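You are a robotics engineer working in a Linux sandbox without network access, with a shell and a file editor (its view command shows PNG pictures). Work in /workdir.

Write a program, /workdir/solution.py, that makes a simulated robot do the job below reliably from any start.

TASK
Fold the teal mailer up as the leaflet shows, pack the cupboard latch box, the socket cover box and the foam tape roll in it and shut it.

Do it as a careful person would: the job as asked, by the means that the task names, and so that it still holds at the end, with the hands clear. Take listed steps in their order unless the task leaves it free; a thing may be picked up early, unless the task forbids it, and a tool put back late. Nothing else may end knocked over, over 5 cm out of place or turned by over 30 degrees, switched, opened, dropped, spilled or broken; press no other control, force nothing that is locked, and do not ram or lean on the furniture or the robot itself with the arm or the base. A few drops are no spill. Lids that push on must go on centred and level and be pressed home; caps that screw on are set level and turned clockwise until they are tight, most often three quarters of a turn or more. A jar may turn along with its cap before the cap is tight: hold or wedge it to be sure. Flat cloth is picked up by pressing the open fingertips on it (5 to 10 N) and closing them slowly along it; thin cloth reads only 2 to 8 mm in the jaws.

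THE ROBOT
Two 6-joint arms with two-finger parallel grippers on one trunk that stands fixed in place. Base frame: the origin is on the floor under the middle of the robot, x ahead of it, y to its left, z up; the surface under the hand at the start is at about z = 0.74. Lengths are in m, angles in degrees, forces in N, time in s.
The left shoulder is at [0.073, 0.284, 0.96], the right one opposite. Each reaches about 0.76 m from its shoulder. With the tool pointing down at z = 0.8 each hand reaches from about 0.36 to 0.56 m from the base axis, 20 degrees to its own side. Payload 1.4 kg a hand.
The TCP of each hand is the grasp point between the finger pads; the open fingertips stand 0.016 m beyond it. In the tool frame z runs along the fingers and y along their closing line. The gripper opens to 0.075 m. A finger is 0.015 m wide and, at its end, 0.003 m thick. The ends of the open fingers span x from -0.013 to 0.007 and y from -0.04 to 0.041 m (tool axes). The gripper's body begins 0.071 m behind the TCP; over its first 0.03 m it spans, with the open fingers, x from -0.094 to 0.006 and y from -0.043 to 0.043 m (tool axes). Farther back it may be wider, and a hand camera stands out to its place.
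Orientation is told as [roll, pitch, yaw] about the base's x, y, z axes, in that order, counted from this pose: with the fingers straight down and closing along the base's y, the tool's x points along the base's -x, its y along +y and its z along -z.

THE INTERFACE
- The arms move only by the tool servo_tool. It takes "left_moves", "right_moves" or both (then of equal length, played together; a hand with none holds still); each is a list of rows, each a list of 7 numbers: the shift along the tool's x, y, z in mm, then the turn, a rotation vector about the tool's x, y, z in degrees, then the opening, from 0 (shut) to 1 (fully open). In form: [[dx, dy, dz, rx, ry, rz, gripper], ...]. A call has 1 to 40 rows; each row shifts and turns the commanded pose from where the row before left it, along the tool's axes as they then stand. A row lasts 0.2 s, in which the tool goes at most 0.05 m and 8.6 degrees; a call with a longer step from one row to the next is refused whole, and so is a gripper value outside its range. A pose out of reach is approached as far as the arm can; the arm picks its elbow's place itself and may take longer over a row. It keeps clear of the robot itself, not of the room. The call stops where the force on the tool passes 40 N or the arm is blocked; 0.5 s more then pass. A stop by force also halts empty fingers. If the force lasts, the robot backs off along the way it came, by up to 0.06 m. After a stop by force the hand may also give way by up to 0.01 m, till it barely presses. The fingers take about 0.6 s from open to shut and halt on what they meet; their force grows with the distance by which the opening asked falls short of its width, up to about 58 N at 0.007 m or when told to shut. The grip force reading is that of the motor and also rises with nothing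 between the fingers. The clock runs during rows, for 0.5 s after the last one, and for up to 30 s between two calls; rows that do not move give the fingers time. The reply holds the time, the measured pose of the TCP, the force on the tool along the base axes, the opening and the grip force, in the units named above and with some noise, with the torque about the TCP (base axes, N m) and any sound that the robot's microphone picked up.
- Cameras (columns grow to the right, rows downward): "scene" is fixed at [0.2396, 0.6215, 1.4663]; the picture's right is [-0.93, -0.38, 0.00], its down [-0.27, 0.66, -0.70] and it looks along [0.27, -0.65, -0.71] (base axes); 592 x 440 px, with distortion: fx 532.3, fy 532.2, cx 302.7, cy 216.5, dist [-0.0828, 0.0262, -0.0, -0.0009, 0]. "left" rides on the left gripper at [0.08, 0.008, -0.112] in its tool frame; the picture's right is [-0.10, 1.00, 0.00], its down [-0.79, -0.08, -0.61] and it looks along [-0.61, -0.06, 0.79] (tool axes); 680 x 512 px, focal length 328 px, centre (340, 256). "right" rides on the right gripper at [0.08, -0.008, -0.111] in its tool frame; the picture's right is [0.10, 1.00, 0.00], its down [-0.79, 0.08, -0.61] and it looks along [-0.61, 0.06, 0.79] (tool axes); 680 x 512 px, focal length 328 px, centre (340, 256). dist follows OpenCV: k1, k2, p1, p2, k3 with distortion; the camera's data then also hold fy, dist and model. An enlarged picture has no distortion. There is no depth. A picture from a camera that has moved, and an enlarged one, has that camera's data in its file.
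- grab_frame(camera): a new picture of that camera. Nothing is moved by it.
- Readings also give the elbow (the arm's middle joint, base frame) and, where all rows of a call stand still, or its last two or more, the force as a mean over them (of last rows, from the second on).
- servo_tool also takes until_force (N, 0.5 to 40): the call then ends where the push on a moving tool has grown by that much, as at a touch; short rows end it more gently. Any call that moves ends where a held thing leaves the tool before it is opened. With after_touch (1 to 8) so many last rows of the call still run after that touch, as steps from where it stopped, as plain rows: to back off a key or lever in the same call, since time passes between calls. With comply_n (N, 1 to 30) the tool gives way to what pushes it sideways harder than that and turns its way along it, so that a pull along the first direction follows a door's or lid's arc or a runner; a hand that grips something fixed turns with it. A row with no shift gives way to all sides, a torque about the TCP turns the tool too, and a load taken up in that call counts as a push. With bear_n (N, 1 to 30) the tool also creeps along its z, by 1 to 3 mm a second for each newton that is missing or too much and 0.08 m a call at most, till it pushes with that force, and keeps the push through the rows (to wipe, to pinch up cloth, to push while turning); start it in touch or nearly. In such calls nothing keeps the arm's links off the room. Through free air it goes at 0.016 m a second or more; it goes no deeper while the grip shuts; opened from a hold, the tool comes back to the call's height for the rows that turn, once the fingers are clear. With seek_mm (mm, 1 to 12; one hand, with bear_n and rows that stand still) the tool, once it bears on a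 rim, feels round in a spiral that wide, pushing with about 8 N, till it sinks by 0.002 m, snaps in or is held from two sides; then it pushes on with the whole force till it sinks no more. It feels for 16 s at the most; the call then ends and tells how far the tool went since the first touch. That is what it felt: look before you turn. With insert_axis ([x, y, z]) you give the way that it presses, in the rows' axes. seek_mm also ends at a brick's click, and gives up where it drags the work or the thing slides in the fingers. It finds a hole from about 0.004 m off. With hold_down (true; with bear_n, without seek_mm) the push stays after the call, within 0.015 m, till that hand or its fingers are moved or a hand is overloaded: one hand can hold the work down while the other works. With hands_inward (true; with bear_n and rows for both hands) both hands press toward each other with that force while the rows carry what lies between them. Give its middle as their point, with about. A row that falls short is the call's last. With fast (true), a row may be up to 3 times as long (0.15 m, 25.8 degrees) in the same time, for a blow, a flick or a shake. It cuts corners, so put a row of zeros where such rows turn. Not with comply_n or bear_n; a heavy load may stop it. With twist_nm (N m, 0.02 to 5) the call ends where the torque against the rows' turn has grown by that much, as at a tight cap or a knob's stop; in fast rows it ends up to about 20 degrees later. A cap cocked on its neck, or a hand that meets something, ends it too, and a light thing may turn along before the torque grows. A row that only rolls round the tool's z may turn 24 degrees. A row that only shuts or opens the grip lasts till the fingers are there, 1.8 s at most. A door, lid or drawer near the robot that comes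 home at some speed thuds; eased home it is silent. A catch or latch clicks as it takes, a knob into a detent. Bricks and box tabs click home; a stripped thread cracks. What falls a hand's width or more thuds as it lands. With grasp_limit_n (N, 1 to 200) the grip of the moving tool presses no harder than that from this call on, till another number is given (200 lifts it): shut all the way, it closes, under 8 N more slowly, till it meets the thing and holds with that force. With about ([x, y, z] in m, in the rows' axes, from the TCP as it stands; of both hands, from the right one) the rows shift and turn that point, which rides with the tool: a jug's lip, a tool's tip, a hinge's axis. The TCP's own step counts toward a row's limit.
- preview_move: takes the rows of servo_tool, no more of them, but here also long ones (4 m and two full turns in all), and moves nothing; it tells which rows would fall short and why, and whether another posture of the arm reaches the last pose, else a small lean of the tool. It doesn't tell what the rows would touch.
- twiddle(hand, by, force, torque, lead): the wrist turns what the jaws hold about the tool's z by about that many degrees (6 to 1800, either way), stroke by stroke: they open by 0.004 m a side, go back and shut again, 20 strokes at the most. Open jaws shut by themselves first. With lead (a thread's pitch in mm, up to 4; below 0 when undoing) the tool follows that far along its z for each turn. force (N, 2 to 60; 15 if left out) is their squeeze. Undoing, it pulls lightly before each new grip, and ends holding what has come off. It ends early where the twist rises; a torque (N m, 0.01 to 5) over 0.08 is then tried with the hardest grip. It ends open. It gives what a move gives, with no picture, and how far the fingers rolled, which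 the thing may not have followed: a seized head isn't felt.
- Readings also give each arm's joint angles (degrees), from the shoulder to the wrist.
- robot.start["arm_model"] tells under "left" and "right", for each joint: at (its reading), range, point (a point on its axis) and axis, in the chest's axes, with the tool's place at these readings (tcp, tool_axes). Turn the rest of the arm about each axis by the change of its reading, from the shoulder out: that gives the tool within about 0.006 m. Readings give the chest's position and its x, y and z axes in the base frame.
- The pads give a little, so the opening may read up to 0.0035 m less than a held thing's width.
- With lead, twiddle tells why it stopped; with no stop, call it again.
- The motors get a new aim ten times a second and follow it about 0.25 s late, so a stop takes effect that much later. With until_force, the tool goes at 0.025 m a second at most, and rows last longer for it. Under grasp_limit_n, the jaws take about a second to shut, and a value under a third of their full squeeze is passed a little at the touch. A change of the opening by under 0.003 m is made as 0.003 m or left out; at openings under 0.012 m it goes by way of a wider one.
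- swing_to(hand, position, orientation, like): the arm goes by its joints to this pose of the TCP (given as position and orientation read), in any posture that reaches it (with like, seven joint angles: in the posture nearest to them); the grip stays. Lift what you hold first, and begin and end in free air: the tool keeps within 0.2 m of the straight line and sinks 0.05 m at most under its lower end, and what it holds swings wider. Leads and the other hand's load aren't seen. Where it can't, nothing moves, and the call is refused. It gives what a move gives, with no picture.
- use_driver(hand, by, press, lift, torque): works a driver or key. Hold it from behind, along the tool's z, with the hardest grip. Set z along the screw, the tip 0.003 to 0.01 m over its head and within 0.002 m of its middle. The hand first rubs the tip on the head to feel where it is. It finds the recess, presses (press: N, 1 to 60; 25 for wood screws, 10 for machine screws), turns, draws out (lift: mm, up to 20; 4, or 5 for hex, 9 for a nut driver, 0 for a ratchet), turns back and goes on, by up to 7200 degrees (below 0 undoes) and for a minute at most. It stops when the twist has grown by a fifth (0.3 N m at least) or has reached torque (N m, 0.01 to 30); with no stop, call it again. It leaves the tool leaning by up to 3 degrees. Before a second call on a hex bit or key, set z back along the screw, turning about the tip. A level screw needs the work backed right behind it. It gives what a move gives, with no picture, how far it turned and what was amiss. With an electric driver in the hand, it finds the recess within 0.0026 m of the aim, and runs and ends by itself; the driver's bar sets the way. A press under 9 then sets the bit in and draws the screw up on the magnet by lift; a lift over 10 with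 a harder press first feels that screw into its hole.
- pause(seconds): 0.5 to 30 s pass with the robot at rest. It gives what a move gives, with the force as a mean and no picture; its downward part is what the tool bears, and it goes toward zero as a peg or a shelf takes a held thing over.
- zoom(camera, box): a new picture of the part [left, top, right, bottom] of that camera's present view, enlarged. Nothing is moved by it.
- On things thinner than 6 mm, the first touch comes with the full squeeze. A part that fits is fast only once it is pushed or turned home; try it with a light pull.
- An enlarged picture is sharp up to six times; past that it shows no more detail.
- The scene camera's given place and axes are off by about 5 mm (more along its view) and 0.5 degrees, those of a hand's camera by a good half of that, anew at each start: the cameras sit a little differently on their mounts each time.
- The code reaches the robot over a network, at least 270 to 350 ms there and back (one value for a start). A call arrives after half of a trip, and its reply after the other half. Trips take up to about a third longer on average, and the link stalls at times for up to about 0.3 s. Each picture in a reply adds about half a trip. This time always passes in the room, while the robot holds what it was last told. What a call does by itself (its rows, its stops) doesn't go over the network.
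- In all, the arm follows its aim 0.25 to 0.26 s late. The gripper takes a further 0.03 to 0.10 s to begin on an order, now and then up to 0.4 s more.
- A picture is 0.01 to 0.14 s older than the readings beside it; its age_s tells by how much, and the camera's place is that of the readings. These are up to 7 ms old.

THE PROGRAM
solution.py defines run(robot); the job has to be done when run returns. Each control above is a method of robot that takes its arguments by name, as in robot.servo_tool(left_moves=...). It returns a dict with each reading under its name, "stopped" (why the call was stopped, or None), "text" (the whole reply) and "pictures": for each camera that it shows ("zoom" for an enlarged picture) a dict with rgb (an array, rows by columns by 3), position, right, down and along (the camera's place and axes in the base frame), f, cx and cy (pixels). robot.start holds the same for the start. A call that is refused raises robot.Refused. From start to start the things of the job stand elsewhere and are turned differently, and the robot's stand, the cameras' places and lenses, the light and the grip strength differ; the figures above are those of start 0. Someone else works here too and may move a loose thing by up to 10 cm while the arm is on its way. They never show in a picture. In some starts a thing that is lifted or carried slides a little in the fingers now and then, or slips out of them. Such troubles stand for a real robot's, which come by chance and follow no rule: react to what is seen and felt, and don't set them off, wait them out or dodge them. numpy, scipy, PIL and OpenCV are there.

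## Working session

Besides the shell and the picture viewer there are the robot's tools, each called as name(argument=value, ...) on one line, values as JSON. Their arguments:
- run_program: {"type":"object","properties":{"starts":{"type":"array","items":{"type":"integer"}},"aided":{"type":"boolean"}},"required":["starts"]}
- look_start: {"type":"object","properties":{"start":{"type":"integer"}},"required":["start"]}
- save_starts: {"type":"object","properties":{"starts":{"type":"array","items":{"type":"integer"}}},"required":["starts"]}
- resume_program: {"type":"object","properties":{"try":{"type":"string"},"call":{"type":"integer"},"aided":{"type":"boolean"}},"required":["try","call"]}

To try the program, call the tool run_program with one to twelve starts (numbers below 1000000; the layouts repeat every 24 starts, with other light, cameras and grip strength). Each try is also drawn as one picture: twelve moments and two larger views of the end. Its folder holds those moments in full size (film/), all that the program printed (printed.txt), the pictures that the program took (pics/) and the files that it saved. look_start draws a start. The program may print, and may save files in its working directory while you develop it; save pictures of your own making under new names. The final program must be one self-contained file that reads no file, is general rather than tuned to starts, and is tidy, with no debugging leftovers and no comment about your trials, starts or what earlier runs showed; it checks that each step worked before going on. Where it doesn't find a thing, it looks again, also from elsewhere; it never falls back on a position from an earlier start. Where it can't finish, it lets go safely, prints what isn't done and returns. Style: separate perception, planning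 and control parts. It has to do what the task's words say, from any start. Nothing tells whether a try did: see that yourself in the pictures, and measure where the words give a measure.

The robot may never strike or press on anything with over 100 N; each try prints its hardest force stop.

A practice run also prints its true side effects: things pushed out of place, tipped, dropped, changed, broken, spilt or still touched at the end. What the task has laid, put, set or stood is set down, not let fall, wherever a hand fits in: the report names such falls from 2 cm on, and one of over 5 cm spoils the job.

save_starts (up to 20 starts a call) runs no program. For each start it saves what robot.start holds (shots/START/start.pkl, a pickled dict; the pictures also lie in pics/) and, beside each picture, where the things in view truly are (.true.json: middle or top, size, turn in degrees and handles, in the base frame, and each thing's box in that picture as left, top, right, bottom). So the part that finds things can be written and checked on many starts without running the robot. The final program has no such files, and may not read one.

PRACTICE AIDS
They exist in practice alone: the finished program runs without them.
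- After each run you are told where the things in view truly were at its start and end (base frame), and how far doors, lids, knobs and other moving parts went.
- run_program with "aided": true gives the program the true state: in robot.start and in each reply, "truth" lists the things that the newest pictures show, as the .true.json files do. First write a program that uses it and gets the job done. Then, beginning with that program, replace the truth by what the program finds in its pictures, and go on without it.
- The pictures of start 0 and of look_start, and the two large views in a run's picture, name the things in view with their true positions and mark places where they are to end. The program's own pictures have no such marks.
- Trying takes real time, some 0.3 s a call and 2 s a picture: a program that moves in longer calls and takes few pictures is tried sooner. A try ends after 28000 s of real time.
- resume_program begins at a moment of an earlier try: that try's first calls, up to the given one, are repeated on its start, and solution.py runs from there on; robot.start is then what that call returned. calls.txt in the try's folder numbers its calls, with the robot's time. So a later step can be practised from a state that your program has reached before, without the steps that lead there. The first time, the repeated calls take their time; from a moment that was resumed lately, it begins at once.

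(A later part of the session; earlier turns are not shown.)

```bash
cd /workdir; cat src/geo.py src/model.py
```

```text
import copy
from contextlib import suppress
from itertools import islice, product, takewhile
from typing import NamedTuple

import cv2
import numpy as np
from scipy.ndimage import gaussian_filter, map_coordinates
from scipy.optimize import least_squares
from scipy.spatial import cKDTree
from scipy.spatial.transform import Rotation

# ======================================================================= geometry
# Lengths are in mm and angles in degrees; poses are 4x4 matrices.

HANDS = ("left", "right")
TABLE_Z = 740.0
FINGERS_DOWN = np.diag([-1.0, 1.0, -1.0])


class Trouble(Exception):
    """A step cannot go on as it was planned."""


class OutOfReach(Trouble):
    """A move was not begun."""


class Stopped(Trouble):
    """The robot ended a move by itself."""


def other(hand):
    return "left" if hand == "right" else "right"


def unit(v):
    v = np.asarray(v, float)
    return v / np.linalg.norm(v)


def wrap(angle):
    return (angle + 180.0) % 360.0 - 180.0


def cos_sin(angle):
    return np.cos(np.radians(angle)), np.sin(np.radians(angle))


def turn(axis, angle):
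    """Rotation matrix about an axis, given as a vector or as "x", "y" or "z"."""
    axis = np.eye(3)["xyz".index(axis)] if isinstance(axis, str) else unit(axis)
    return cv2.Rodrigues(axis * np.radians(angle))[0]


def pose(rotation=None, position=(0, 0, 0)):
    out = np.eye(4)
    if rotation is not None:
        out[:3, :3] = rotation
    out[:3, 3] = position
    return out


def about(point, axis, angle):
    """Rigid motion that turns about the line through a point."""
    rotation = turn(axis, angle)
    return pose(rotation, np.asarray(point, float) - rotation @ point)


def inverse(frame):
    return pose(frame[:3, :3].T, -frame[:3, :3].T @ frame[:3, 3])


def apply(frame, points):
    return np.asarray(points, float) @ frame[:3, :3].T + frame[:3, 3]


def shifted(frame, shift):
    return pose(frame[:3, :3], frame[:3, 3] + shift)


def rotation_vector(rotation):
    return np.degrees(Rotation.from_matrix(rotation).as_rotvec())


def twist(six):
    """Pose from a shift and a rotation vector."""
    return pose(cv2.Rodrigues(np.radians(np.array(six[3:6], float)))[0], six[:3])


def on_table(x, y, yaw):
    return pose(turn("z", yaw), (x, y, TABLE_Z))


def heading(frame):
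    return np.degrees(np.arctan2(frame[1, 0], frame[0, 0]))


def between(a, b, share):
    step = rotation_vector(a[:3, :3].T @ b[:3, :3]) * share
    return pose(a[:3, :3] @ twist([0, 0, 0, *step])[:3, :3], a[:3, 3] + share * (b[:3, 3] - a[:3, 3]))


def gap(a, b):
    """Distance and angle between two poses."""
    return np.linalg.norm(b[:3, 3] - a[:3, 3]), np.linalg.norm(rotation_vector(a[:3, :3].T @ b[:3, :3]))


def orthonormal(columns):
    u, _, v = np.linalg.svd(np.array(columns, float).T)
    return u @ v


def generators(points, axes):
    """Generators of the turns about lines, each given by a point and a unit axis."""
    out = np.zeros((len(points), 4, 4))
    out[:, :3, :3] = np.cross(np.eye(3), axes[:, None])
    out[:, :3, 3] = np.cross(points, axes)
    return out


def turned(lines, angles):
    """The motions that turn about those lines by these angles."""
    angles = np.radians(angles)[:, None, None]
    return np.eye(4) + np.sin(angles) * lines + (1 - np.cos(angles)) * (lines @ lines)


def rotated(frames, vectors):
    """Each vector turned by its own frame."""
    return np.einsum("nij,nj->ni", frames[:, :3, :3], vectors)


class Kinematics:
    """One arm's six turning joints, from the model that the robot gives."""

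    USED = [0, 1, 3, 4, 5, 6]

    def __init__(self, start, hand):
        model = start["arm_model"][hand]
        chest = pose(orthonormal(start["chest axes"]), 1000 * np.array(start["chest position"]))
        self.zero = np.array(model["at"])[self.USED]
        self.limits = np.array(model["range"])[self.USED]
        self.points = apply(chest, 1000 * np.array(model["point"])[self.USED])
        self.axes = np.array([chest[:3, :3] @ unit(a) for a in np.array(model["axis"])[self.USED]])
        self.tool = chest @ pose(orthonormal(model["tool_axes"]), 1000 * np.array(model["tcp"]))
        self.generators = generators(self.points, self.axes)

    def move_base(self, shift):
        self.points, self.tool = self.points + shift, shifted(self.tool, shift)
        self.generators = generators(self.points, self.axes)

    def chain(self, angles):
        """The tool's pose, and a point and the axis of each joint."""
        frames = turned(self.generators, angles - self.zero)
        for index in range(1, 6):
            frames[index] = frames[index - 1] @ frames[index]
        return frames[5] @ self.tool, rotated(frames, self.points) + frames[:, :3, 3], rotated(frames, self.axes)

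    def forward(self, angles):
        return self.chain(angles)[0]

    def solve(self, goal, guess):
        """Joint angles for a tool pose, and by how many mm they miss it."""
        angles, weight = np.array(guess, float), np.array([1, 1, 1, 200, 200, 200.0])
        for _ in range(40):
            tool, points, axes = self.chain(angles)
            error = np.r_[goal[:3, 3] - tool[:3, 3], cv2.Rodrigues(goal[:3, :3] @ tool[:3, :3].T)[0].ravel()] * weight
            if np.linalg.norm(error) < 0.05:
                break
            jacobian = np.vstack([np.cross(axes, tool[:3, 3] - points).T, axes.T]) * weight[:, None]
            step = np.degrees(np.linalg.solve(jacobian.T @ jacobian + 10 * np.eye(6), jacobian.T @ error))
            angles = np.clip(angles + step * min(1, 25 / np.abs(step).max()), *self.limits.T)
        return angles, np.linalg.norm(error)


# ======================================================================= the mailer
# Its frame: origin on the table under the middle of the base, X toward the lid, Y to the left.

CARD = 3.0
HALF_X = 54.0       # hinges of the front and back walls
HALF_Y = 93.3       # hinges of the outer side walls
WALL = 73.0         # height of the walls
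LID = 104.6
LID_END = 298.0     # free edge of the tuck flap on the flat blank
STRIP_END = 244.0   # free edge of an inner wall on the flat blank
SIDES = {"left": 1, "right": -1}


def mirrored(half):
    return half + [(x, -y) for x, y in half[::-1]]


def cut_panels():
    """name: (parent, a point on the hinge, direction away from it, outline) on the flat blank."""
    notch = [(-126.5 + 11 * np.sin(a), 11 * np.cos(a)) for a in np.radians([60, 30, 0])]
    panels = {
        "base": (None, (0, 0), (1, 0), mirrored([(-54, 90.3), (-53, 93.3), (53, 93.3), (54, 90.3)])),
        "front": ("base", (-54, 0), (-1, 0), [(-115.5, 0)] + mirrored(notch + [(-126.5, 90.3), (-54, 90.3)])),
        "back": ("base", (54, 0), (1, 0), mirrored([(54, 90.3), (127, 90.3)])),
        "lid": ("back", (127, 0), (1, 0), mirrored([(127, 82.2), (231.6, 82.2)])),
        "flap": ("lid", (231.6, 0), (1, 0),
                 mirrored([(231.6, 77.5), (276, 77.5), (284.4, 75.8), (291.5, 71), (296.3, 64), (298, 55.5)])),
    }
    ear = [(57.3, 90), (57.3, 136.8), (61.3, 140.8), (109.3, 140.8), (123.3, 116.5), (124.7, 90)]
    wing = [(129.3, 82.2), (132.7, 97), (140.7, 113.8), (155, 129.5), (174, 145.8), (202.7, 145.8), (224.7, 82.2)]
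    for side, sign in SIDES.items():
        for name, parent, hinge, outline in (
            ("front ear", "front", 90, [(-x, y) for x, y in ear]),
            ("back ear", "back", 90, ear),
            ("outer", "base", 93.3, [(-54, 93.3), (-55.5, 97), (-55.5, 166.3), (55.5, 166.3), (55.5, 97), (54, 93.3)]),
            ("top", f"{side} outer", 166.3, [(-51.3, 166.3), (-51.3, 173.2), (51.3, 173.2), (51.3, 166.3)]),
            ("inner", f"{side} top", 173.2, [(-51.3, 173.2), (-48.3, 243.8), (48.3, 243.8), (51.3, 173.2)]),
            ("wing", "lid", 82.2, wing),
        ):
            panels[f"{side} {name}"] = (parent, (0, sign * hinge), (0, sign), [(x, sign * y) for x, y in outline])
    return panels


PANELS = cut_panels()
PANEL = {name: index for index, name in enumerate(PANELS)}
PARENTS = [PANEL.get(panel[0]) for panel in PANELS.values()]
HINGE_POINTS = np.array([(*panel[1], CARD / 2) for panel in PANELS.values()])
HINGE_AXES = np.array([(panel[2][1], -panel[2][0], 0.0) for panel in PANELS.values()])
BOUNDS = np.array([[(*np.min(panel[3], 0), 0), (*np.max(panel[3], 0), CARD)] for panel in PANELS.values()])


def carrying_hinges():
    """For each panel, the panels whose hinges carry it."""
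    carried = np.eye(len(PANELS), dtype=bool)
    for index, parent in enumerate(PARENTS[1:], 1):
        carried[index] |= carried[parent]
    return carried


def panel_chart():
    """Picture of the flat blank at 1 mm a pixel, holding each panel's index and -1 beside it."""
    chart = np.full((900, 900), -1, np.int16)
    for index, panel in enumerate(PANELS.values()):
        cv2.fillPoly(chart, [np.int32(np.round(8 * (np.array(panel[3]) + 450)))], index, shift=3)
    return chart


HINGES = generators(HINGE_POINTS, HINGE_AXES)
CARRIED_BY = carrying_hinges()
CHART = panel_chart()


def chart_at(chart, x, y):
    return chart[np.clip(y + 450.5, 0, 899).astype(int), np.clip(x + 450.5, 0, 899).astype(int)]


class Mailer:
    """Where the mailer stands ("x", "y", "yaw") and how far each panel is folded up from its parent."""

    KEYS = {key: index for index, key in enumerate(["x", "y", "yaw", *list(PANELS)[1:]])}

    def __init__(self, values):
        self.values = np.pad(np.array(values, float), (0, len(self.KEYS) - len(values)))
        self.place = on_table(*self.values[:3])
        self.local = turned(HINGES, np.r_[0, self.values[3:]])
        for index, parent in enumerate(PARENTS[1:], 1):
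            self.local[index] = self.local[parent] @ self.local[index]
        self.frames = self.place @ self.local

    def __getitem__(self, key):
        return self.values[self.KEYS[key]]

    def but(self, changes):
        values = self.values.copy()
        for key, value in changes.items():
            values[self.KEYS[key]] = value
        return Mailer(values)

    def at(self, place):
        return self.but({"x": place[0, 3], "y": place[1, 3], "yaw": heading(place)})

    def in_panels(self, points):
        """Points of the base frame as seen from each panel, in the coordinates of the flat blank."""
        return (points - self.frames[:, None, :3, 3]) @ self.frames[:, :3, :3]

    def distance(self, points):
        local = self.in_panels(points)
        outside = np.maximum(np.maximum(BOUNDS[:, :1] - local, local - BOUNDS[:, 1:]), 0)
        return np.sqrt((outside ** 2).sum(-1).min())


# ======================================================================= the robot's body

OPEN = 75.0         # full opening of a gripper
TIP = 16.0          # the fingertips stand this far beyond the TCP
FINGERTIPS = (0.0, 0.0, TIP)
PALM_EDGE = (6.0, 0.0, -71.0)


def lattice(*ranges):
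    return np.stack(np.meshgrid(*(np.linspace(*spread) for spread in ranges), indexing="ij"), -1).reshape(-1, len(ranges))


FINGER = np.array([(x, y, TIP - depth) for depth in (0, 6, 14, 24, 36, 48, 61, 74, 87)
                   for x in np.linspace(6, -7 - depth, 2 + depth // 16) for y in (0, min(28, 3 + 0.38 * depth))])
GRIPPER = [lattice((-94, 6, 6), (-45, 45, 6), (-71, -101, 2)), lattice((-76, -12, 4), (-32, 32, 4), (-115, -190, 4))]
HAND_CAMERA = [lattice((65, 100, 2), (-24, 24, 3), (-100, -140, 3)), lattice((0, 60, 4), (-12, 12, 2), (-118, -130, 2))]
AROUND_LINK = 36 * np.array([unit(corner) for corner in lattice((-1, 1, 3), (-1, 1, 3), (-1, 1, 3)) if np.abs(corner).sum() % 2])
SEEN_BY_OWN_CAMERA = (0, 1, 2, 6, 7)  # of the hand's and the links' parts


def hand_parts(tool, width):
    """Convex parts of a hand as clouds of points: two each for the fingers, the gripper and the camera."""
    fingers = [(FINGER + (0, width / 2, 0)) * (1, sign, 1) for sign in (1, -1)]
    return [apply(tool, part) for part in fingers + GRIPPER + HAND_CAMERA]


def link_parts(joints):
    """The same for the upper arm, the forearm and the wrist, from points on the joints' axes."""
    return [(np.linspace(joints[a], joints[b], count)[:, None] + AROUND_LINK).reshape(-1, 3)
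            for a, b, count in ((1, 2, 4), (2, 3, 6), (3, 4, 3), (4, 5, 2))]


# ======================================================================= the things to pack


class Item:
    """A thing to pack: its size, with the long side along its own x, and where it was last seen."""

    def __init__(self, name, colour, size, hole=0.0):
        self.name, self.colour, self.size, self.round = name, colour, np.array(size, float), hole > 0
        angles = np.radians(np.arange(0, 361, 15))
        unit_rim = np.c_[np.cos(angles), np.sin(angles)] if self.round else np.array([(1, 1), (-1, 1), (-1, -1), (1, -1)])
        rim = unit_rim * self.size[:2] / 2
        self.top = np.vstack([rim, unit_rim * hole / 2]) if self.round else rim
        self.hull = np.vstack([np.c_[rim, np.full(len(rim), z)] for z in (0, self.size[2])])
        self.place = None

    def covers(self, points, margin):
        """Whether points lie within a margin of the thing, seen from above."""
        return np.all(np.abs(apply(inverse(self.place), points)[..., :2]) < self.size[:2] / 2 + margin, -1)

    def distance(self, points):
        local = apply(inverse(self.place), points) - (0, 0, self.size[2] / 2)
        return np.linalg.norm(np.maximum(0, np.abs(local) - self.size / 2), axis=1).min()


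def packing_list():
    return [Item("cupboard latch box", "orange", (105, 48, 18)), Item("socket cover box", "blue", (85, 52, 17)),
            Item("foam tape roll", "red", (52, 52, 16), hole=32)]
```

```bash
cd /workdir; cat src/see.py
```

```text
# ======================================================================= perception: pictures

SHRINK = 4  # areas are compared on pictures this much smaller


def tealness(colour):
    """Over 0.15 on the mailer's card, about 0 on grey, below 0 on wood."""
    red, green, blue = np.moveaxis(colour, -1, 0)
    mean = (green + blue) / 2
    return (mean - red - 3 * np.maximum(0, blue - 1.2 * green - 4)) / (mean + red + 25)


def camera_frame(picture):
    return pose(orthonormal([picture["right"], picture["down"], picture["along"]]), 1000 * np.array(picture["position"]))


def nudged(frame, change):
    """A frame shifted, and turned about its own origin, along the base axes."""
    return pose(twist(change)[:3, :3] @ frame[:3, :3], frame[:3, 3] + change[:3])


class View:
    """A picture with its camera's pose, the doubt about that (mm, degrees) and the robot's parts in the way."""

    def __init__(self, picture, frame, doubt, parts):
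        self.frame, self.doubt = frame, np.repeat(doubt, 3).astype(float)
        self.focal, self.centre = picture["f"], np.array([picture["cx"], picture["cy"]]) - 0.5
        rgb = np.ascontiguousarray(picture["rgb"])
        if np.any(picture.get("dist", 0)):
            matrix = np.array([[self.focal, 0, self.centre[0]], [0, self.focal, self.centre[1]], [0, 0, 1]])
            rgb = cv2.undistort(rgb, matrix, np.array(picture["dist"], float))
        self.colour = cv2.GaussianBlur(rgb.astype(np.float32), (0, 0), 0.7)
        self.size = np.array(rgb.shape[1::-1])
        self.small = cv2.resize(self.colour[:self.size[1] // SHRINK * SHRINK, :self.size[0] // SHRINK * SHRINK],
                                tuple(self.size // SHRINK), interpolation=cv2.INTER_AREA)
        self.robot_depth = np.full(self.small.shape[:2], 1e4, np.float32)
        for part in parts:
            pixels, depth = self.project(part)
            if depth.max() > 15:
                mask = cv2.dilate(self.fill([cv2.convexHull(np.float32(pixels[depth > 15]))[:, 0]]), np.ones((3, 3)))
                self.robot_depth[mask > 0] = np.minimum(self.robot_depth[mask > 0], depth.mean())
        teal = tealness(self.small)
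        self.card = np.where(teal > 0, np.clip((teal - 0.08) / 0.07, -0.5, 1), np.clip(teal / 0.08 - 0.5, -1, 0))
        self.card[(self.robot_depth < 1e4) & (self.card < 0)] = 0

    def moved(self, change):
        other = copy.copy(self)
        other.frame = nudged(self.frame, change)
        return other

    def project(self, points):
        local = (points - self.frame[:3, 3]) @ self.frame[:3, :3]
        return local[..., :2] / np.maximum(local[..., 2:], 4) * self.focal + self.centre, local[..., 2]

    def fill(self, outlines):
        """Small mask of outlines given in pixels."""
        mask = np.zeros(self.small.shape[:2], np.uint8)
        for outline in outlines:
            cv2.fillPoly(mask, [np.int32(((outline + 0.5) / SHRINK - 0.5) * 16)], 1, shift=4)
        return mask

    def shows(self, pixels, depth):
        """Whether points lie in the picture and before the robot."""
        inside = (depth > 25) & np.all((pixels > 4) & (pixels < self.size - 5), -1)
        columns, rows = np.moveaxis(np.where(inside[..., None], pixels / SHRINK, 0).astype(int), -1, 0)
        return inside & (depth < self.robot_depth[rows, columns] - 20)

    def sample(self, pixels):
        return cv2.remap(self.colour, np.float32(pixels), None, cv2.INTER_LINEAR, borderMode=cv2.BORDER_REPLICATE)


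def climb(score, start, steps, rounds=3):
    """Pattern search for a maximum; the steps are halved each round."""
    best, value = np.array(start, float), score(np.array(start, float))
    for halvings in range(rounds):
        moves = [sign * move / 2 ** halvings for move in np.diag(steps) for sign in (1, -1)]
        for _ in range(12):
            before = value
            for move in moves:
                tried = score(best + move)
                if tried > value:
                    best, value = best + move, tried
            if value == before:
                break
    return best, value


# ======================================================================= perception: the mailer


class Outline:
    """Points along the panels' borders on the flat blank."""

    SPACING = 5.0

    def __init__(self):
        rows = []
        for index, panel in enumerate(PANELS.values()):
            corners = np.array(panel[3], float)
            sense = np.sign(cv2.contourArea(np.float32(corners), oriented=True))
            for a, b in zip(corners, np.roll(corners, -1, 0)):
                count = max(1, round(np.linalg.norm(b - a) / self.SPACING))
                out = sense * unit([b[1] - a[1], a[0] - b[0]])
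                rows += [(index, *(a + (b - a) * (k + 0.5) / count), *out) for k in range(count)]
        rows = np.array(rows)
        self.panel, self.points, self.out = rows[:, 0].astype(int), rows[:, 1:3], np.pad(rows[:, 3:], ((0, 0), (0, 1)))
        beyond = chart_at(CHART, *(self.points + 1.6 * rows[:, 3:]).T)
        child, parent = np.maximum(beyond, self.panel), np.minimum(beyond, self.panel)
        self.hinge = np.where([PARENTS[c] == p for c, p in zip(child, parent)], child, 0)
        self.starts = np.flatnonzero(np.diff(self.panel)) + 1

    def placed(self, mailer, heights):
        frames = mailer.frames[self.panel]
        return rotated(frames, np.c_[self.points, heights]) + frames[:, :3, 3]


OUTLINE = Outline()


def silhouette(mailer, view):
    pixels, _ = view.project(OUTLINE.placed(mailer, np.full(len(OUTLINE.panel), CARD / 2)))
    return view.fill(np.split(pixels, OUTLINE.starts))


def area_score(mailer, view):
    """Teal minus other pixels under the mailer's silhouette."""
    return float((silhouette(mailer, view) * view.card).sum()) * SHRINK ** 2


def hidden_by(mailer, eye, points):
    """Whether a panel stands between the eye and each point."""
    start, ends = mailer.in_panels(eye[None]), mailer.in_panels(points)
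    rays = ends - start
    share = (CARD / 2 - start[..., 2]) / (rays[..., 2] + 1e-9)
    hits = start + share[..., None] * rays
    before = (share > 0) & (np.abs(ends[..., 2] - CARD / 2) > CARD / 2 + 0.3) & (share < 1)
    return (before & (chart_at(CHART, hits[..., 0], hits[..., 1]) == np.arange(len(PANELS))[:, None])).any(0)


class Edges:
    """The borders of a mailer that a view should show, and the nearest teal edges within reach pixels of them."""

    def __init__(self, mailer, view, reach):
        eye = view.frame[:3, 3]
        heights = mailer.in_panels(eye[None])[OUTLINE.panel, 0, 2] - CARD / 2
        points = OUTLINE.placed(mailer, np.where(heights > 0, CARD, 0))
        pixels, depth = view.project(points)
        sharp = (OUTLINE.hinge == 0) | (np.abs(mailer.values[OUTLINE.hinge + 2]) > 35)
        index = np.flatnonzero(sharp & view.shows(pixels, depth) & (np.abs(heights) > 0.16 * np.linalg.norm(points - eye, axis=1)))
        index = index[~hidden_by(mailer, eye, points[index])]
        self.panel, self.crease = OUTLINE.panel[index], OUTLINE.hinge[index] > 0
        self.points, self.pixels, self.depth = points[index], pixels[index], depth[index]
        frames = mailer.frames[self.panel, :3, :3]
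        out = rotated(frames, OUTLINE.out[index])
        along = view.project(self.points + np.cross(out, frames[:, :, 2]))[0] - self.pixels
        self.lengths = np.linalg.norm(along, axis=1) + 1e-9
        self.normals = along[:, ::-1] * (1, -1) / self.lengths[:, None]
        self.normals *= np.sign(((view.project(self.points + out)[0] - self.pixels) * self.normals).sum(1))[:, None]
        self.offsets, self.strength = self.search(view, reach) if len(index) else (np.zeros(0), np.zeros(0))

    def search(self, view, reach):
        steps = np.arange(-reach - 3.0, reach + 4)
        profile = view.sample(self.pixels[:, None] + self.normals[:, None] * steps[:, None])
        slope = np.linalg.norm(profile[:, 2:] - profile[:, :-2], axis=2)
        before, here, after, inner = slope[:, 1:-3], slope[:, 2:-2], slope[:, 3:-1], profile[:, :-6]
        strength = np.minimum(here / (0.22 * np.linalg.norm(inner, axis=2) + 6), 1)
        strength *= (here >= before) & (here >= after) & (tealness(inner) > 0.1)
        rows, best = np.arange(len(profile)), (strength * (1 - 0.5 * np.abs(steps[3:-3]) / reach)).argmax(1)
        before, here, after = before[rows, best], here[rows, best], after[rows, best]
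        fraction = np.clip(0.5 * (before - after) / np.minimum(before - 2 * here + after, -1e-3), -0.5, 0.5)
        return steps[3 + best] + fraction, strength[rows, best]

    def score(self):
        """Pixels of border that lie on an edge, less those that do not."""
        return float((np.minimum(self.lengths, 2.5) * (self.strength - np.where(self.crease, 0.25, 0.5))).sum()) * Outline.SPACING

    def gradients(self, mailer, view):
        """How far each border point moves along its normal with the mailer's values and the camera's pose."""
        slant = -((self.pixels - view.centre) * self.normals).sum(1) / view.focal
        pull = (np.c_[self.normals, slant] * (view.focal / self.depth)[:, None]) @ view.frame[:3, :3].T
        axes = rotated(mailer.frames, HINGE_AXES)
        axes[0] = (0, 0, 1)
        hinges = rotated(mailer.frames, HINGE_POINTS) + mailer.frames[:, :3, 3]
        turning = (np.cross(self.points, pull) @ axes.T - pull @ np.cross(axes, hinges).T) * CARRIED_BY[self.panel]
        return (np.c_[pull[:, :2], np.radians(turning)],
                -np.c_[pull, np.radians(np.cross(self.points - view.frame[:3, 3], pull))])


class Fit:
    """The mailer and the cameras, drawn from a guess onto the edges that the views show."""

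    def __init__(self, views, guess, doubt, start=None, reaches=(16, 10, 6, 4, 3, 3)):
        size = len(guess.values)
        prior = np.r_[guess.values, np.zeros(6 * len(views))]
        stiffness = np.concatenate([doubt, *(view.doubt for view in views)]) ** -2.0
        state = np.r_[(start or guess).values, prior[size:]]
        for reach in reaches:
            self.mailer = Mailer(state[:size])
            self.views = [view.moved(change) for view, change in zip(views, state[size:].reshape(-1, 6))]
            self.edges = [Edges(self.mailer, view, reach) for view in self.views]
            blocks, offsets, weights = [], [], []
            for number, (view, edges) in enumerate(zip(self.views, self.edges)):
                block = np.zeros((len(edges.points), len(state)))
                block[:, :size], block[:, size + 6 * number:size + 6 * number + 6] = edges.gradients(self.mailer, view)
                noise = 0.7 + np.where(edges.crease, 1.5, 0.4) * view.focal / edges.depth + 0.1 * reach
                blocks.append(block)
                offsets.append(edges.offsets)
                weights.append((edges.strength > 0.4) * edges.strength / noise ** 2 / 3)
            jacobian, offsets, weights = np.vstack(blocks), np.concatenate(offsets), np.concatenate(weights)
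            step = np.zeros(len(state))
            for scale in (1.0, 0.4, 0.3):
                robust = weights / (1 + ((offsets - jacobian @ step) / (scale * reach)) ** 2) ** 2
                information = jacobian.T @ (jacobian * robust[:, None]) + np.diag(stiffness)
                step = np.linalg.solve(information, jacobian.T @ (robust * offsets) + stiffness * (prior - state))
            state = state + step
        self.mailer, self.covariance = Mailer(state[:size]), np.linalg.inv(information)
        self.doubt = np.sqrt(np.diag(self.covariance)[:size])
        self.surprise = float((stiffness * (state - prior) ** 2).sum())

    def hits(self):
        """How many points of the cut borders lie on edges, and how many should."""
        found = np.concatenate([(edges.strength > 0.5)[~edges.crease] for edges in self.edges])
        return int(found.sum()), len(found)

    def tells(self, key):
        """Whether a value is known as well as it needs to be; a lid that is down hides its flap and wings."""
        kind = key.split()[-1]
        hidden = kind in ("flap", "wing") and self.mailer["lid"] > 70
        return hidden or self.doubt[Mailer.KEYS[key]] < {"x": 2, "y": 2, "yaw": 1, "top": 15, "inner": 15}.get(kind, 5)


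def agreement(mailer, views):
    return sum(area_score(mailer, view) / 6 + Edges(mailer, view, 3).score() for view in views)


def place_by_area(views, guess, wide):
    """The guess, shifted and turned so that it covers the most teal."""
    def score(place):
        mailer = Mailer(np.r_[place, guess.values[3:]])
        return sum(area_score(mailer, view) for view in views)

    starts = guess.values[:3] + (lattice((-120, 120, 9), (-120, 120, 9), (-45, 45, 7)) if wide else np.zeros((1, 3)))
    place, _ = max((climb(score, start, (10, 10, 4)) for start in sorted(starts, key=score)[-3:]), key=lambda peak: peak[1])
    return Mailer(np.r_[place, guess.values[3:]])


def settle(views, guess, doubt, spans, start=None):
    """A fit in which the folds with a span have been searched all over it; in doubt the guess is preferred."""
    def merit(mailer):
        return agreement(mailer, fit.views) - sum(min(100, 4 * abs(mailer[key] - guess[key])) for key in spans)

    fit = Fit(views, guess, doubt, start, reaches=(16, 10, 6, 4))
    together = [fit.mailer.but({key: low + share * (high - low) for key, (low, high) in spans.items()})
                for share in np.linspace(0, 1, 12)]
    mailer = max([fit.mailer] + together * (len(spans) > 1), key=merit)
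    for key in list(spans) * min(2, len(spans)):
        mailer = max((mailer.but({key: angle}) for angle in (mailer[key], guess[key], *np.linspace(*spans[key], 22))), key=merit)
    return Fit(views, guess, doubt, mailer, reaches=(10, 6, 4, 3, 3))


def first_guesses(views, guess, spans):
    """Ever bolder guesses: as expected, nearby, nearby with one fold not made, and anywhere around."""
    yield guess
    yield place_by_area(views, guess, wide=False)
    for key, (low, _) in spans.items():
        yield place_by_area(views, guess.but({key: low}), wide=False)
    yield place_by_area(views, guess, wide=True)


def track(views, guess, doubt, spans):
    """The mailer as these views show it, or None if they leave it in doubt."""
    fits = []
    for start in first_guesses(views, guess, spans):
        fits.append(settle(views, guess.at(start.place), doubt, spans, start))
        best = max(fits, key=lambda fit: agreement(fit.mailer, fit.views))
        found, expected = best.hits()
        if found > (0.6 if len(fits) > 1 else 0.75) * expected:
            return best if all(map(best.tells, ("x", "y", "yaw", *spans))) else None
    return None


CELL, PLAN_RIGHT, PLAN_SHAPE = 4.0, -700.0, (225, 350)  # plans of the table: rows run along x, columns along y


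def plan_points(height):
    x, y = CELL * np.indices(PLAN_SHAPE)
    return np.dstack([x, y + PLAN_RIGHT, np.full_like(x, TABLE_Z + height)])


def table_picture(views, measure, height=0.0):
    """For each view, the plan of a measure of colour at a height over the table."""
    points, plans = plan_points(height), []
    for view in views:
        pixels, depth = view.project(points)
        plans.append(np.where(view.shows(pixels, depth), measure(view.sample(pixels)), np.nan))
    return np.array(plans)


def merged(plans):
    return np.nansum(plans, 0) / np.maximum(1, np.isfinite(plans).sum(0))


def best_match(plan, outlines, yaws):
    """(score, x, y, yaw) of the place at which a flat shape covers most of a plan."""
    half = int(max(np.abs(outline).max() for outline in outlines) * 1.2 / CELL) + 2
    padded, best = np.pad(np.float32(plan), half), []
    for yaw in yaws:
        stencil = np.zeros((2 * half + 1,) * 2, np.float32)
        for outline in outlines:
            cv2.fillPoly(stencil, [np.int32(16 * ((outline @ turn("z", yaw)[:2, :2].T)[:, ::-1] / CELL + half))], 1, shift=4)
        _, score, _, (column, row) = cv2.minMaxLoc(cv2.matchTemplate(padded, stencil, cv2.TM_CCORR))
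        best.append((score / stencil.sum(), row * CELL, column * CELL + PLAN_RIGHT, yaw))
    return max(best)


def find_blank(views):
    """The flat blank, wherever it lies in these views, or None."""
    plans = table_picture(views, lambda colour: np.clip((tealness(colour) - 0.03) / 0.12, -1, 1))
    score, *place = best_match(merged(plans), [np.array(panel[3]) for panel in PANELS.values()], range(-180, 180, 5))
    return Mailer(place) if score > 0.35 else None


FLAT_DOUBT = np.r_[10, 10, 5, np.full(len(PANELS) - 1, 0.01)]


def locate_camera(view, blank):
    """Pose of a poorly known camera from its view of the flat blank, with its covariance; None if unsure."""
    across = view.frame[:3, :2]
    turns = max((np.r_[0, 0, 0, across @ pair] for pair in lattice((-15, 15, 11), (-15, 15, 11))),
                key=lambda change: area_score(blank, view.moved(change)))
    view = view.moved(climb(lambda change: area_score(blank, view.moved(change)), turns, (8, 8, 8, 2, 2, 2), 2)[0])
    view.doubt = np.repeat((30.0, 6.0), 3)
    fit = Fit([view], blank, FLAT_DOUBT / 1000, reaches=(20, 14, 10, 6, 4, 3, 3))
    found, expected = fit.hits()
    return (fit.views[0].frame, fit.covariance[-6:, -6:]) if found > max(40, 0.6 * expected) else None


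def calibrate(shots, blank):
    """The blank's true place, each camera's errors (joint offsets, shift of its arm, mount), and each shot's misfit.

    A shot is: camera, its pose for given offsets and shift, its pose and covariance as located against the blank.
    """
    cameras = sorted({shot[0] for shot in shots})
    floor = np.diag(np.repeat((0.7, 0.17), 3) ** 2)
    weights = [np.linalg.cholesky(np.linalg.inv(shot[3] + floor)).T for shot in shots]
    doubt = np.concatenate([(30, 30, 3)] + [np.repeat((0.6, 3, 4, 6, 0.5) if name == "scene" else (0.6, 3, 4, 2.5, 0.25), 3)
                                            for name in cameras])

    def unpack(values):
        errors = {name: (part[:6], part[6:9], twist(part[9:])) for name, part in zip(cameras, values[3:].reshape(-1, 15))}
        return on_table(*(blank.values[:3] + values[:3])), errors

    def misfits(values):
        place, errors = unpack(values)
        rows = []
        for (name, pose_for, located, _), weight in zip(shots, weights):
            seen, read = place @ inverse(blank.place) @ located, pose_for(*errors[name][:2]) @ errors[name][2]
            rows.append(weight @ np.r_[seen[:3, 3] - read[:3, 3], rotation_vector(seen[:3, :3] @ read[:3, :3].T)])
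        return np.array(rows)

    def residuals(values):
        rows = misfits(values)
        return np.r_[(rows / (1 + (rows ** 2).mean(1, keepdims=True) / 2) ** 0.35).ravel(), values / doubt]

    values = least_squares(residuals, np.zeros(len(doubt)), x_scale=doubt, max_nfev=25).x
    return (*unpack(values), np.sqrt((misfits(values) ** 2).mean(1)))


# ======================================================================= perception: the things and the table


def yellowness(colour):
    return (colour[..., 0] - colour[..., 2]) / (colour[..., 0] + colour[..., 2] + 20)


def likeness(item, colour):
    """+1 on the thing's colour, -1 on wood and card, 0 on white, grey and black."""
    red, green, blue = np.moveaxis(colour, -1, 0)
    top = np.maximum(np.maximum(red, green), blue)
    warmth = (1.5 * (red - green) - 0.5 * (red - blue)) / (top + 6)
    yellow = (green - blue) / np.maximum(red - blue, 10)
    measure = {"orange": np.minimum((warmth - 0.155) / 0.07, (yellow - 0.2) / 0.06),
               "red": np.minimum((warmth - 0.23) / 0.08, (0.24 - yellow) / 0.06),
               "blue": ((blue - green) / (top + 20) - 0.1) / 0.06}[item.colour]
    ground = np.clip(np.maximum(yellowness(colour) - 0.06, tealness(colour) - 0.05) / 0.1, 0, 1)
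    return np.clip(measure, -ground, 1)


def find_item(item, views, where, level=0.0):
    """Place of a thing that lies at a level over the table within a mask of the plan, or None."""
    plans = np.maximum(0, table_picture(views, lambda colour: likeness(item, colour), level + item.size[2]))
    plans -= np.maximum(0, [cv2.blur(np.nan_to_num(plan), (61, 61)) - 0.1 for plan in plans]) * 2
    plan = np.nansum(plans, 0) / np.sqrt(np.maximum(1, np.isfinite(plans).sum(0)))
    score, *place = best_match(plan * where, [item.top], [0] if item.round else range(0, 180, 10))
    return shifted(on_table(*place), (0, 0, level)) if score > 0.27 else None


def fit_item(item, view, place):
    """A thing's place, sharpened in a near view."""
    colours = likeness(item, view.small) * (view.robot_depth == 1e4)

    def moved(values):
        return place @ pose(turn("z", values[2]), (*values[:2], 0))

    def outline(values):
        pixels = cv2.convexHull(np.float32(view.project(apply(moved(values), item.hull))[0]))[:, 0]
        return view.fill([pixels])

    best, _ = climb(lambda values: (outline(values) * colours).sum(), (0, 0, 0), (4, 4, 0 if item.round else 4), 4)
    return moved(best)


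def plan_cells(points):
    """Rows and columns of the plan for points of the base frame."""
    return (np.clip(points[..., 0] / CELL + 0.5, 0, PLAN_SHAPE[0] - 1).astype(int),
            np.clip((points[..., 1] - PLAN_RIGHT) / CELL + 0.5, 0, PLAN_SHAPE[1] - 1).astype(int))


def disc(radius):
    return cv2.getStructuringElement(cv2.MORPH_ELLIPSE, (2 * round(radius / CELL) + 1,) * 2)


def distances(mask):
    """Plan of the distance from a mask."""
    return CELL * np.minimum(200, cv2.distanceTransform(np.uint8(~mask), cv2.DIST_L2, 3))


class Table:
    """The table top: its front edge and sides, and where the leaflet stands on it."""

    def __init__(self, views, blank):
        x, y, _ = np.moveaxis(plan_points(0), -1, 0)
        from_card = distances(chart_at(CHART, *np.moveaxis(apply(inverse(blank.place), plan_points(0))[..., :2], -1, 0)) >= 0)
        plans = table_picture(views, yellowness)
        usual = [np.nanpercentile(np.r_[plan[(15 < from_card) & (from_card < 70)], 0.25], 60) for plan in plans]
        woody = merged(np.clip(plans / np.clip(usual, 0.12, 0.45)[:, None, None], 0, 1.1))
        wood = cv2.morphologyEx(np.uint8(woody > 0.64), cv2.MORPH_OPEN, disc(16)) > 0
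        if (wood & (from_card < 90)).sum() < 500:
            raise Trouble("the table top is not to be made out")
        self.front = float(np.percentile(np.where(wood, x, 400).min(0)[np.abs(y[0]) < 420], 30))
        band = (self.front + 40 < x[:, 0]) & (x[:, 0] < self.front + 300)
        self.right, self.left = np.median((y * wood)[band].min(1)), np.median((y * wood)[band].max(1))
        foreign = (woody < 0.45) & np.isfinite(plans).any(0) & (from_card > 12) & (x > 540) & (self.right + 50 < y) & (y < self.left - 50)
        self.leaflet = distances(foreign & (distances(cv2.morphologyEx(np.uint8(foreign), cv2.MORPH_OPEN, disc(45)) > 0) < 25))

    def margin(self, points):
        """How far points are inside the table's edges."""
        return np.minimum(points[..., 0] - self.front, np.minimum(self.left - points[..., 1], points[..., 1] - self.right))

    def leaflet_distance(self, points):
        """Distances from the leaflet, which leans back from its foot."""
        return self.leaflet[plan_cells(points)] + 0.4 * np.maximum(0, points[..., 2] - TABLE_Z)
```

```bash
cd /workdir; cat src/plan.py src/push.py
```

```text
# ======================================================================= planning: postures and routes

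STAND_FRONT = 165.0  # the robot's own stand reaches nearly this far forward
MIRROR = np.diag([1.0, -1.0, 1.0, 1.0])
SIGHT_ORIGIN = np.array([80.0, 0.0, -112.0])  # a hand's camera, in its tool frame
SIGHT_LINE = unit([-0.33, 0.0, 0.94])         # the middle of what the fingers leave of its view


class Waypoint(NamedTuple):
    """A tool pose, the force with which a point of the hand is to push there, and the opening (None: as it is)."""

    tool: np.ndarray
    push: tuple = (0, 0, 0)
    opening: float = None
    contact: tuple = FINGERTIPS


def lean(yaw=0.0, roll=0.0, pitch=0.0):
    """Fingers down and turned by yaw; then roll > 0 points them toward +Y, pitch > 0 toward +X."""
    return turn("y", -pitch) @ turn("x", roll) @ turn("z", yaw) @ FINGERS_DOWN


def fingertip(point, rotation, across=0.0, along=0.0):
    """Tool pose that puts the fingertips (or a spot that far off them along the tool's y and x) at a point."""
    return pose(rotation, np.asarray(point, float) - rotation @ [along, across, TIP])


def backed(tool, distance):
    return tool @ pose(None, (0, 0, -distance))


def for_hand(hand, tool):
    """A pose written for the left hand, mirrored for the right one."""
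    return tool if hand == "left" else MIRROR @ tool @ MIRROR


def standby(hand):
    return for_hand(hand, pose(lean(), (345, 310, 930)))


def posture_for(arm, goal, slack=3.0):
    """Joint angles that reach a pose with some slack to the limits and clear of the stand, or None."""
    kinematics = arm.kinematics
    wrist = apply(goal, (-44, 0, -150)) - kinematics.points[0]
    corners = apply(goal, [(95, 0, -111), (6, 45, -90), (6, -45, -90), (-94, 45, -90), (-94, -45, -90), (-44, 0, -190)])
    if np.linalg.norm(wrist) > 590 or np.any((corners[:, 0] < STAND_FRONT) & (corners[:, 2] < 900)):
        return None
    guess = np.array([np.degrees(np.arctan2(wrist[1], wrist[0])) * kinematics.axes[0, 2], 30, 90, 55, 90, 0])
    seen = kinematics.forward(guess)[:3, :3].T @ goal[:3, 0]
    sense = kinematics.axes[5] @ kinematics.tool[:3, 2]
    guess[5] = np.clip(sense * np.degrees(np.arctan2(seen[1], seen[0])), -110, 110)
    angles, miss = kinematics.solve(goal, guess)
    room = np.minimum(angles - arm.offsets - kinematics.limits[:, 0], kinematics.limits[:, 1] - angles + arm.offsets)
    return angles if miss < 0.5 and room.min() > slack and 25 < angles[2] < 165 - 2 * slack else None


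class Room:
    """What is known to stand around the robot."""

    def __init__(self):
        self.mailer, self.table, self.items = None, None, packing_list()

    def spare(self, arm, angles, other_arm):
        """By how much an arm in this posture is farther than it has to be from everything."""
        tool, joints, _ = arm.kinematics.chain(angles)
        points = np.vstack(hand_parts(tool, arm.opening) + link_parts(joints)[1:] + [apply(tool, arm.load)])
        spares = [points[:, 2].min() - TABLE_Z - 30, np.maximum(points[:, 0] - STAND_FRONT, points[:, 2] - 900).min(),
                  other_arm.query(points, distance_upper_bound=100)[0].min() - 35]
        if self.mailer:
            spares.append(self.mailer.distance(points) - 14)
        if self.table:
            spares.append(self.table.leaflet_distance(points).min() - 15)
        return min(spares)


def routes(arm, end, room, other_arm):
    """Runs of postures that lead to another one, straight or by way of lifts; the short and clear ones come first."""
    start, forward = arm.posture + arm.offsets, arm.kinematics.forward
    low, high = arm.kinematics.limits.T + arm.offsets

    def lifts(angles):
        tool = forward(angles)
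        raised = [backed(tool, 50), shifted(tool, (0, 0, 80)), shifted(backed(tool, 50), (0, 60 * SIDES[arm.hand], 70))]
        return [[]] + [[np.clip(arm.kinematics.solve(goal, angles)[0], low + 4, high - 4)] for goal in raised]

    def spread(stops):
        return np.vstack([np.linspace(a, b, int(np.abs(b - a).max() / 5.5) + 2)[1:] for a, b in zip(stops, stops[1:])])

    def intrusion(postures):
        spares = np.array([room.spare(arm, angles, other_arm) for angles in postures])
        steps = np.arange(len(spares))
        allowed = np.minimum(0, np.minimum(at_start + 3 * steps, at_end + 3 * steps[::-1]) - 1)
        return (np.minimum(0, spares - allowed) ** 2).sum()

    def candidates():
        yield spread([start, end])
        middles, leaving, arriving = ([], [posture_for(arm, standby(arm.hand))]), lifts(start), lifts(end)
        yield from sorted([spread([start, *a, *b, *c, end]) for a in leaving for b in middles for c in arriving][1:], key=len)

    at_start, at_end, tight = room.spare(arm, start, other_arm), room.spare(arm, end, other_arm), []
    for route in candidates():
        cost = intrusion(route)
        if cost <= 4:
            yield route
        else:
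            tight.append((cost, route))
    yield from (route for cost, route in sorted(tight, key=lambda pair: pair[0])[:3])


def viewpoints(arm, target, room, other_arm, distances, spare=15.0):
    """Postures from which the hand's camera has a point in view."""
    found = []
    for yaw, roll, pitch in lattice((-120, 40, 5), (-54, 18, 5), (-15, 30, 4)):
        for distance in distances:
            rotation = for_hand(arm.hand, pose(lean(yaw, roll, pitch)))[:3, :3]
            angles = posture_for(arm, pose(rotation, target - rotation @ (SIGHT_ORIGIN + distance * SIGHT_LINE)), 8)
            if angles is not None and room.spare(arm, angles, other_arm) > spare:
                found.append(angles)
    return found


def varied_tour(postures, start, count):
    """So many postures that differ most from each other, in a short order."""
    postures, chosen = np.array(postures), [0]
    while len(chosen) < min(count, len(postures)):
        apart = np.linalg.norm((postures[:, None] - postures[chosen]) * (2, 2, 1, 1, 1, 0.5), axis=2)
        chosen.append(int(apart.min(1).argmax()))
    tour = [start]
    while chosen:
        nearest = min(chosen, key=lambda index: np.abs(postures[index] - tour[-1]).max())
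        chosen.remove(nearest)
        tour.append(postures[nearest])
    return tour[1:]


# ======================================================================= planning: grasps

GRASP_HEIGHT = 6.0  # of the fingertips over the bottom of a thing


def grasps(item, loose):
    """Tool poses on a thing, in its own frame, the squarest first; loose ones lean and leave it askew in the hand."""
    found = []
    for yaw in range(0, 360, 30) if item.round else (0, 180):
        for pitch, skew, roll, shift in lattice((0, 36, 5), (-20, 20, 5), (-6, 6, 3), (0, 18, 2)) if loose else [(0, 0, 0, 0)]:
            if not (item.round and (skew or shift)):
                tool = fingertip((-shift, 0, GRASP_HEIGHT + abs(roll) / 2 + pitch / 12), turn("z", skew) @ lean(0, roll, pitch))
                found.append((pitch + 1.5 * abs(skew) + 3 * abs(roll) + shift, pose(turn("z", yaw)) @ tool))
    return [tool for _, tool in sorted(found, key=lambda pair: pair[0])]


def can_grasp(arm, tool):
    return all(posture_for(arm, goal) is not None for goal in (tool, backed(tool, 70)))


def choose_grasp(arm, item, place, others, loose):
    """The squarest grasp that the arm reaches with its open hand clear of the other things, or None."""
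    for grasp in grasps(item, loose):
        hand = np.vstack(hand_parts(place @ grasp, OPEN))
        if all(thing.distance(hand[hand[:, 2] > TABLE_Z + 10]) > 6 for thing in others) and can_grasp(arm, place @ grasp):
            return grasp
    return None


def parking_place(arm, item, grasp, others, room):
    """A free place far to the arm's side, where the thing can be set down with this grasp and taken up squarely."""
    spots = lattice((265, 535, 19), (385, 565, 13), (-180, 150, 12))
    for x, y, yaw in sorted(spots, key=lambda spot: max(485 - spot[1], (spot[1] - 485) / 5) + 0.15 * abs(spot[0] - 380) + 40 * abs(cos_sin(spot[2])[1])):
        place = on_table(x, y * SIDES[arm.hand], yaw)
        hull = apply(place, item.hull)
        if (room.table.margin(hull).min() > 22 and all(thing.distance(hull) > (20 if thing is room.mailer else 45) for thing in others)
                and can_grasp(arm, place @ grasp) and choose_grasp(arm, item, place, others, False) is not None):
            return place
    raise Trouble(f"there is no room to set the {item.name} aside")


# ======================================================================= planning: dragging the flat blank
# Points of the table's plane are complex numbers here.

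FRICTION_CENTRE, FRICTION_RADIUS = 42.0, 157.0
DRAG_PRESS, DRAG_PULL = 6.0, 3.5
DRAG_SLIP = 1.14  # the fingertip has to go this much farther than the card
FROM_BLANK = cv2.distanceTransform(np.uint8(CHART < 0), cv2.DIST_L2, 3)
RIM = OUTLINE.points[OUTLINE.hinge == 0][::5] @ (1, 1j)


def spin(vectors, angle):
    return vectors * np.exp(1j * np.radians(angle))


def spatial(points, height=TABLE_Z):
    return np.stack(np.broadcast_arrays(np.real(points), np.imag(points), height), -1)


def drag_menu():
    """Drags by a fingertip on top of the blank: its point, and the pole and angle of the turn that follows."""
    spots = [-90, 40, 180, 265] + [x + 1j * y * sign for x, y in ((-88, 105), (0, 205), (180, 110)) for sign in (1, -1)]
    menu = []
    for point, force in product(spots, spin(1, np.arange(0, 360, 22.5))):
        rate = (np.conj(point - FRICTION_CENTRE) * force).imag / FRICTION_RADIUS ** 2 + 1e-7
        pole = FRICTION_CENTRE + 1j * force / rate
        menu += [(point, pole, np.degrees(np.sign(rate) * length / abs(point - pole))) for length in (35, 70, 120, 190)]
    point, pole, angle = np.array(menu).T
    return point, pole, angle.real


DRAG_POINT, DRAG_POLE, DRAG_ANGLE = drag_menu()


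def off_sideways(centres, yaws, table):
    """Under 1 where the blank lies with its lid to one side so that the hands can raise its front wall."""
    side, nearest = np.sign(wrap(yaws)), max(370, table.front + 65)
    return np.max([np.abs(wrap(yaws) * side - 88) / 14, np.abs(centres.imag * side + 20) / 65,
                   np.abs(2 * centres.real - nearest - 450) / (450 - nearest)], 0)


class DragPlanner:
    """The cheapest series of drags that lays the blank sideways, by value iteration over its places."""

    ORIGIN, STEP, SHAPE = np.array([240, -260, -180]), np.array([20, 20, 7.5]), (17, 27, 48)

    def __init__(self, arms, table, items):
        self.arms, self.table, self.items = arms, table, items
        x, y, yaws = (self.ORIGIN + self.STEP * np.indices(self.SHAPE).reshape(3, -1).T).T
        centres = x + 1j * y
        ground = plan_points(0)
        self.open_ground = (table.margin(ground) > 20) & (ground[..., 0] > STAND_FRONT + 75) & (np.hypot(*ground.T[:2]).T > 285)
        for item in items:
            self.open_ground &= ~item.covers(ground, 38)
        self.risks = self.risk(centres, yaws, np.vstack([apply(item.place, item.hull) for item in items])[:, :2] @ (1, 1j))
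        starts, ends, prices = [], [], []
        for first in range(0, len(yaws), 1000):
            rows, _, price, centre, yaw = self.outcomes(centres[first:first + 1000], yaws[first:first + 1000])
            starts.append(rows + first)
            ends.append(self.cell(centre, yaw))
            prices.append(price)
        starts, ends, prices = map(np.concatenate, (starts, ends, prices))
        movable, firsts = np.unique(starts, return_index=True)
        off = off_sideways(centres, yaws, table)
        self.values = last = np.where(off < 0.8, self.risks + off, 60)
        for _ in range(12):
            values = last.copy()
            values[movable] = np.minimum(last[movable], np.minimum.reduceat(prices + self.values[ends], firsts))
            self.values = gaussian_filter(values.reshape(self.SHAPE), (0.45, 0.45, 0.7), mode=("nearest", "nearest", "wrap")).ravel()

    def risk(self, centres, yaws, obstacles):
        """The price, in drags, of lying near the things, the leaflet or the table's edge."""
        local = spin(obstacles - centres[:, None], -yaws[:, None])
        things = chart_at(FROM_BLANK, local.real, local.imag).min(1)
        leaflet = self.table.leaflet_distance(spatial(centres[:, None] + spin(RIM, yaws[:, None]))).min(1)
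        weight = (centres + spin(FRICTION_CENTRE, yaws)).real
        return (np.maximum(0, 40 - things) ** 2 / 200 + np.maximum(0, 30 - leaflet) ** 2 / 100
                + np.maximum(0, max(self.table.front + 65, 300) - weight) ** 2 / 150 + np.maximum(0, 310 - centres.real) ** 2 / 800)

    def coordinates(self, centres, yaws):
        return (np.stack([centres.real, centres.imag, wrap(yaws)], -1) - self.ORIGIN) / self.STEP

    def cell(self, centres, yaws):
        indices = np.round(self.coordinates(centres, yaws)).astype(int).T
        return np.ravel_multi_index(indices, self.SHAPE, mode=("clip", "clip", "wrap"))

    def within_reach(self, hand, fingers):
        out = np.abs(fingers - self.arms[hand].kinematics.points[0, :2] @ (1, 1j))
        return (np.abs(out - 360) < 120) & self.open_ground[plan_cells(spatial(fingers))] & (fingers.imag * SIDES[hand] > -130)

    def outcomes(self, centres, yaws):
        """The possible drags from these places: which place, which drag, its price, and the place that it leads to."""
        near = [self.within_reach(hand, centres[:, None] + spin(DRAG_POINT, yaws[:, None])) for hand in HANDS]
        rows, drags = np.nonzero(near[0] | near[1])
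        point, pole, angle = DRAG_POINT[drags], DRAG_POLE[drags], DRAG_ANGLE[drags]
        poles = centres[rows] + spin(pole, yaws[rows])
        usable, price = [reach[rows, drags] for reach in near], 1 + np.abs((point - pole) * angle) / 20000
        for share in (1 / 3, 2 / 3, 1):
            yaw = yaws[rows] + share * angle
            centre, finger = poles - spin(pole, yaw), poles + spin(point - pole, yaw)
            usable = [so_far & self.within_reach(hand, finger) for hand, so_far in zip(HANDS, usable)]
            price = price + self.risks[self.cell(centre, yaw)] / 2
        price += np.maximum(0, np.maximum(np.abs(centre.imag) - 240, np.abs(centre.real - 410) - 150)) / 4
        keep = usable[0] | usable[1]
        return rows[keep], drags[keep], price[keep], centre[keep], yaw[keep]

    def path(self, hand, place, drag):
        """Waypoints in the base frame for one drag, from over its start to over its end; None if out of reach."""
        point, pole, angle = DRAG_POINT[drag], DRAG_POLE[drag], DRAG_ANGLE[drag]
        levers = spin(point - pole, heading(place) + np.linspace(0, DRAG_SLIP * angle, 7))
        track = apply(place, spatial(pole, CARD)) + spatial(levers, 0)
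        pushes = spatial(DRAG_PULL * np.sign(angle) * 1j * levers / np.abs(levers), -DRAG_PRESS)
        for yaw, pitch in product((-30, 0, -60, 30, -90), (0, 12, -12, 25)):
            rotation = for_hand(hand, pose(lean(yaw, 0, pitch)))[:3, :3]
            tools = [fingertip(spot, rotation) for spot in track]
            above = [shifted(tools[0], (0, 0, 45)), shifted(tools[0], (0, 0, 8)), shifted(tools[-1], (0, 0, 45))]
            swept = np.vstack([part for tool in tools for part in hand_parts(tool, 0)])
            if (swept[:, 0].min() > STAND_FRONT + 8 and all(item.distance(swept) > 18 for item in self.items)
                    and all(posture_for(self.arms[hand], tool, 8) is not None for tool in tools[::3] + above[::2])):
                dragging = [Waypoint(tools[0], (0, 0, -DRAG_PRESS)), *map(Waypoint, tools, pushes), Waypoint(tools[-1], (0, 0, -DRAG_PRESS))]
                return [*above[:2], tools[0], *dragging, tools[-1], above[2]]
        return None

    def next_drags(self, place):
        """The best drag for each spot and hand, in order of merit: hand, waypoints, and the blank's expected place."""
        centre, yaw = place[:2, 3] @ (1, 1j), heading(place)
        _, drags, price, centres, yaws = self.outcomes(np.array([centre]), np.array([yaw]))
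        values, offered = np.pad(self.values.reshape(self.SHAPE), ((0, 0), (0, 0), (0, 1)), mode="wrap"), set()
        remaining = map_coordinates(values, self.coordinates(centres, yaws).T, order=1, mode="nearest")
        for choice in np.argsort(price + 1.5 * remaining * np.where(off_sideways(centres, yaws, self.table) < 0.8, 0.5, 1)):
            finger = centre + spin(DRAG_POINT[drags[choice]], yaw)
            for hand in sorted(HANDS, key=lambda hand: -SIDES[hand] * finger.imag):
                path = (hand, finger) not in offered and self.within_reach(hand, finger) and self.path(hand, place, drags[choice])
                if path:
                    offered.add((hand, finger))
                    yield hand, path, on_table(centres[choice].real, centres[choice].imag, yaws[choice])
```

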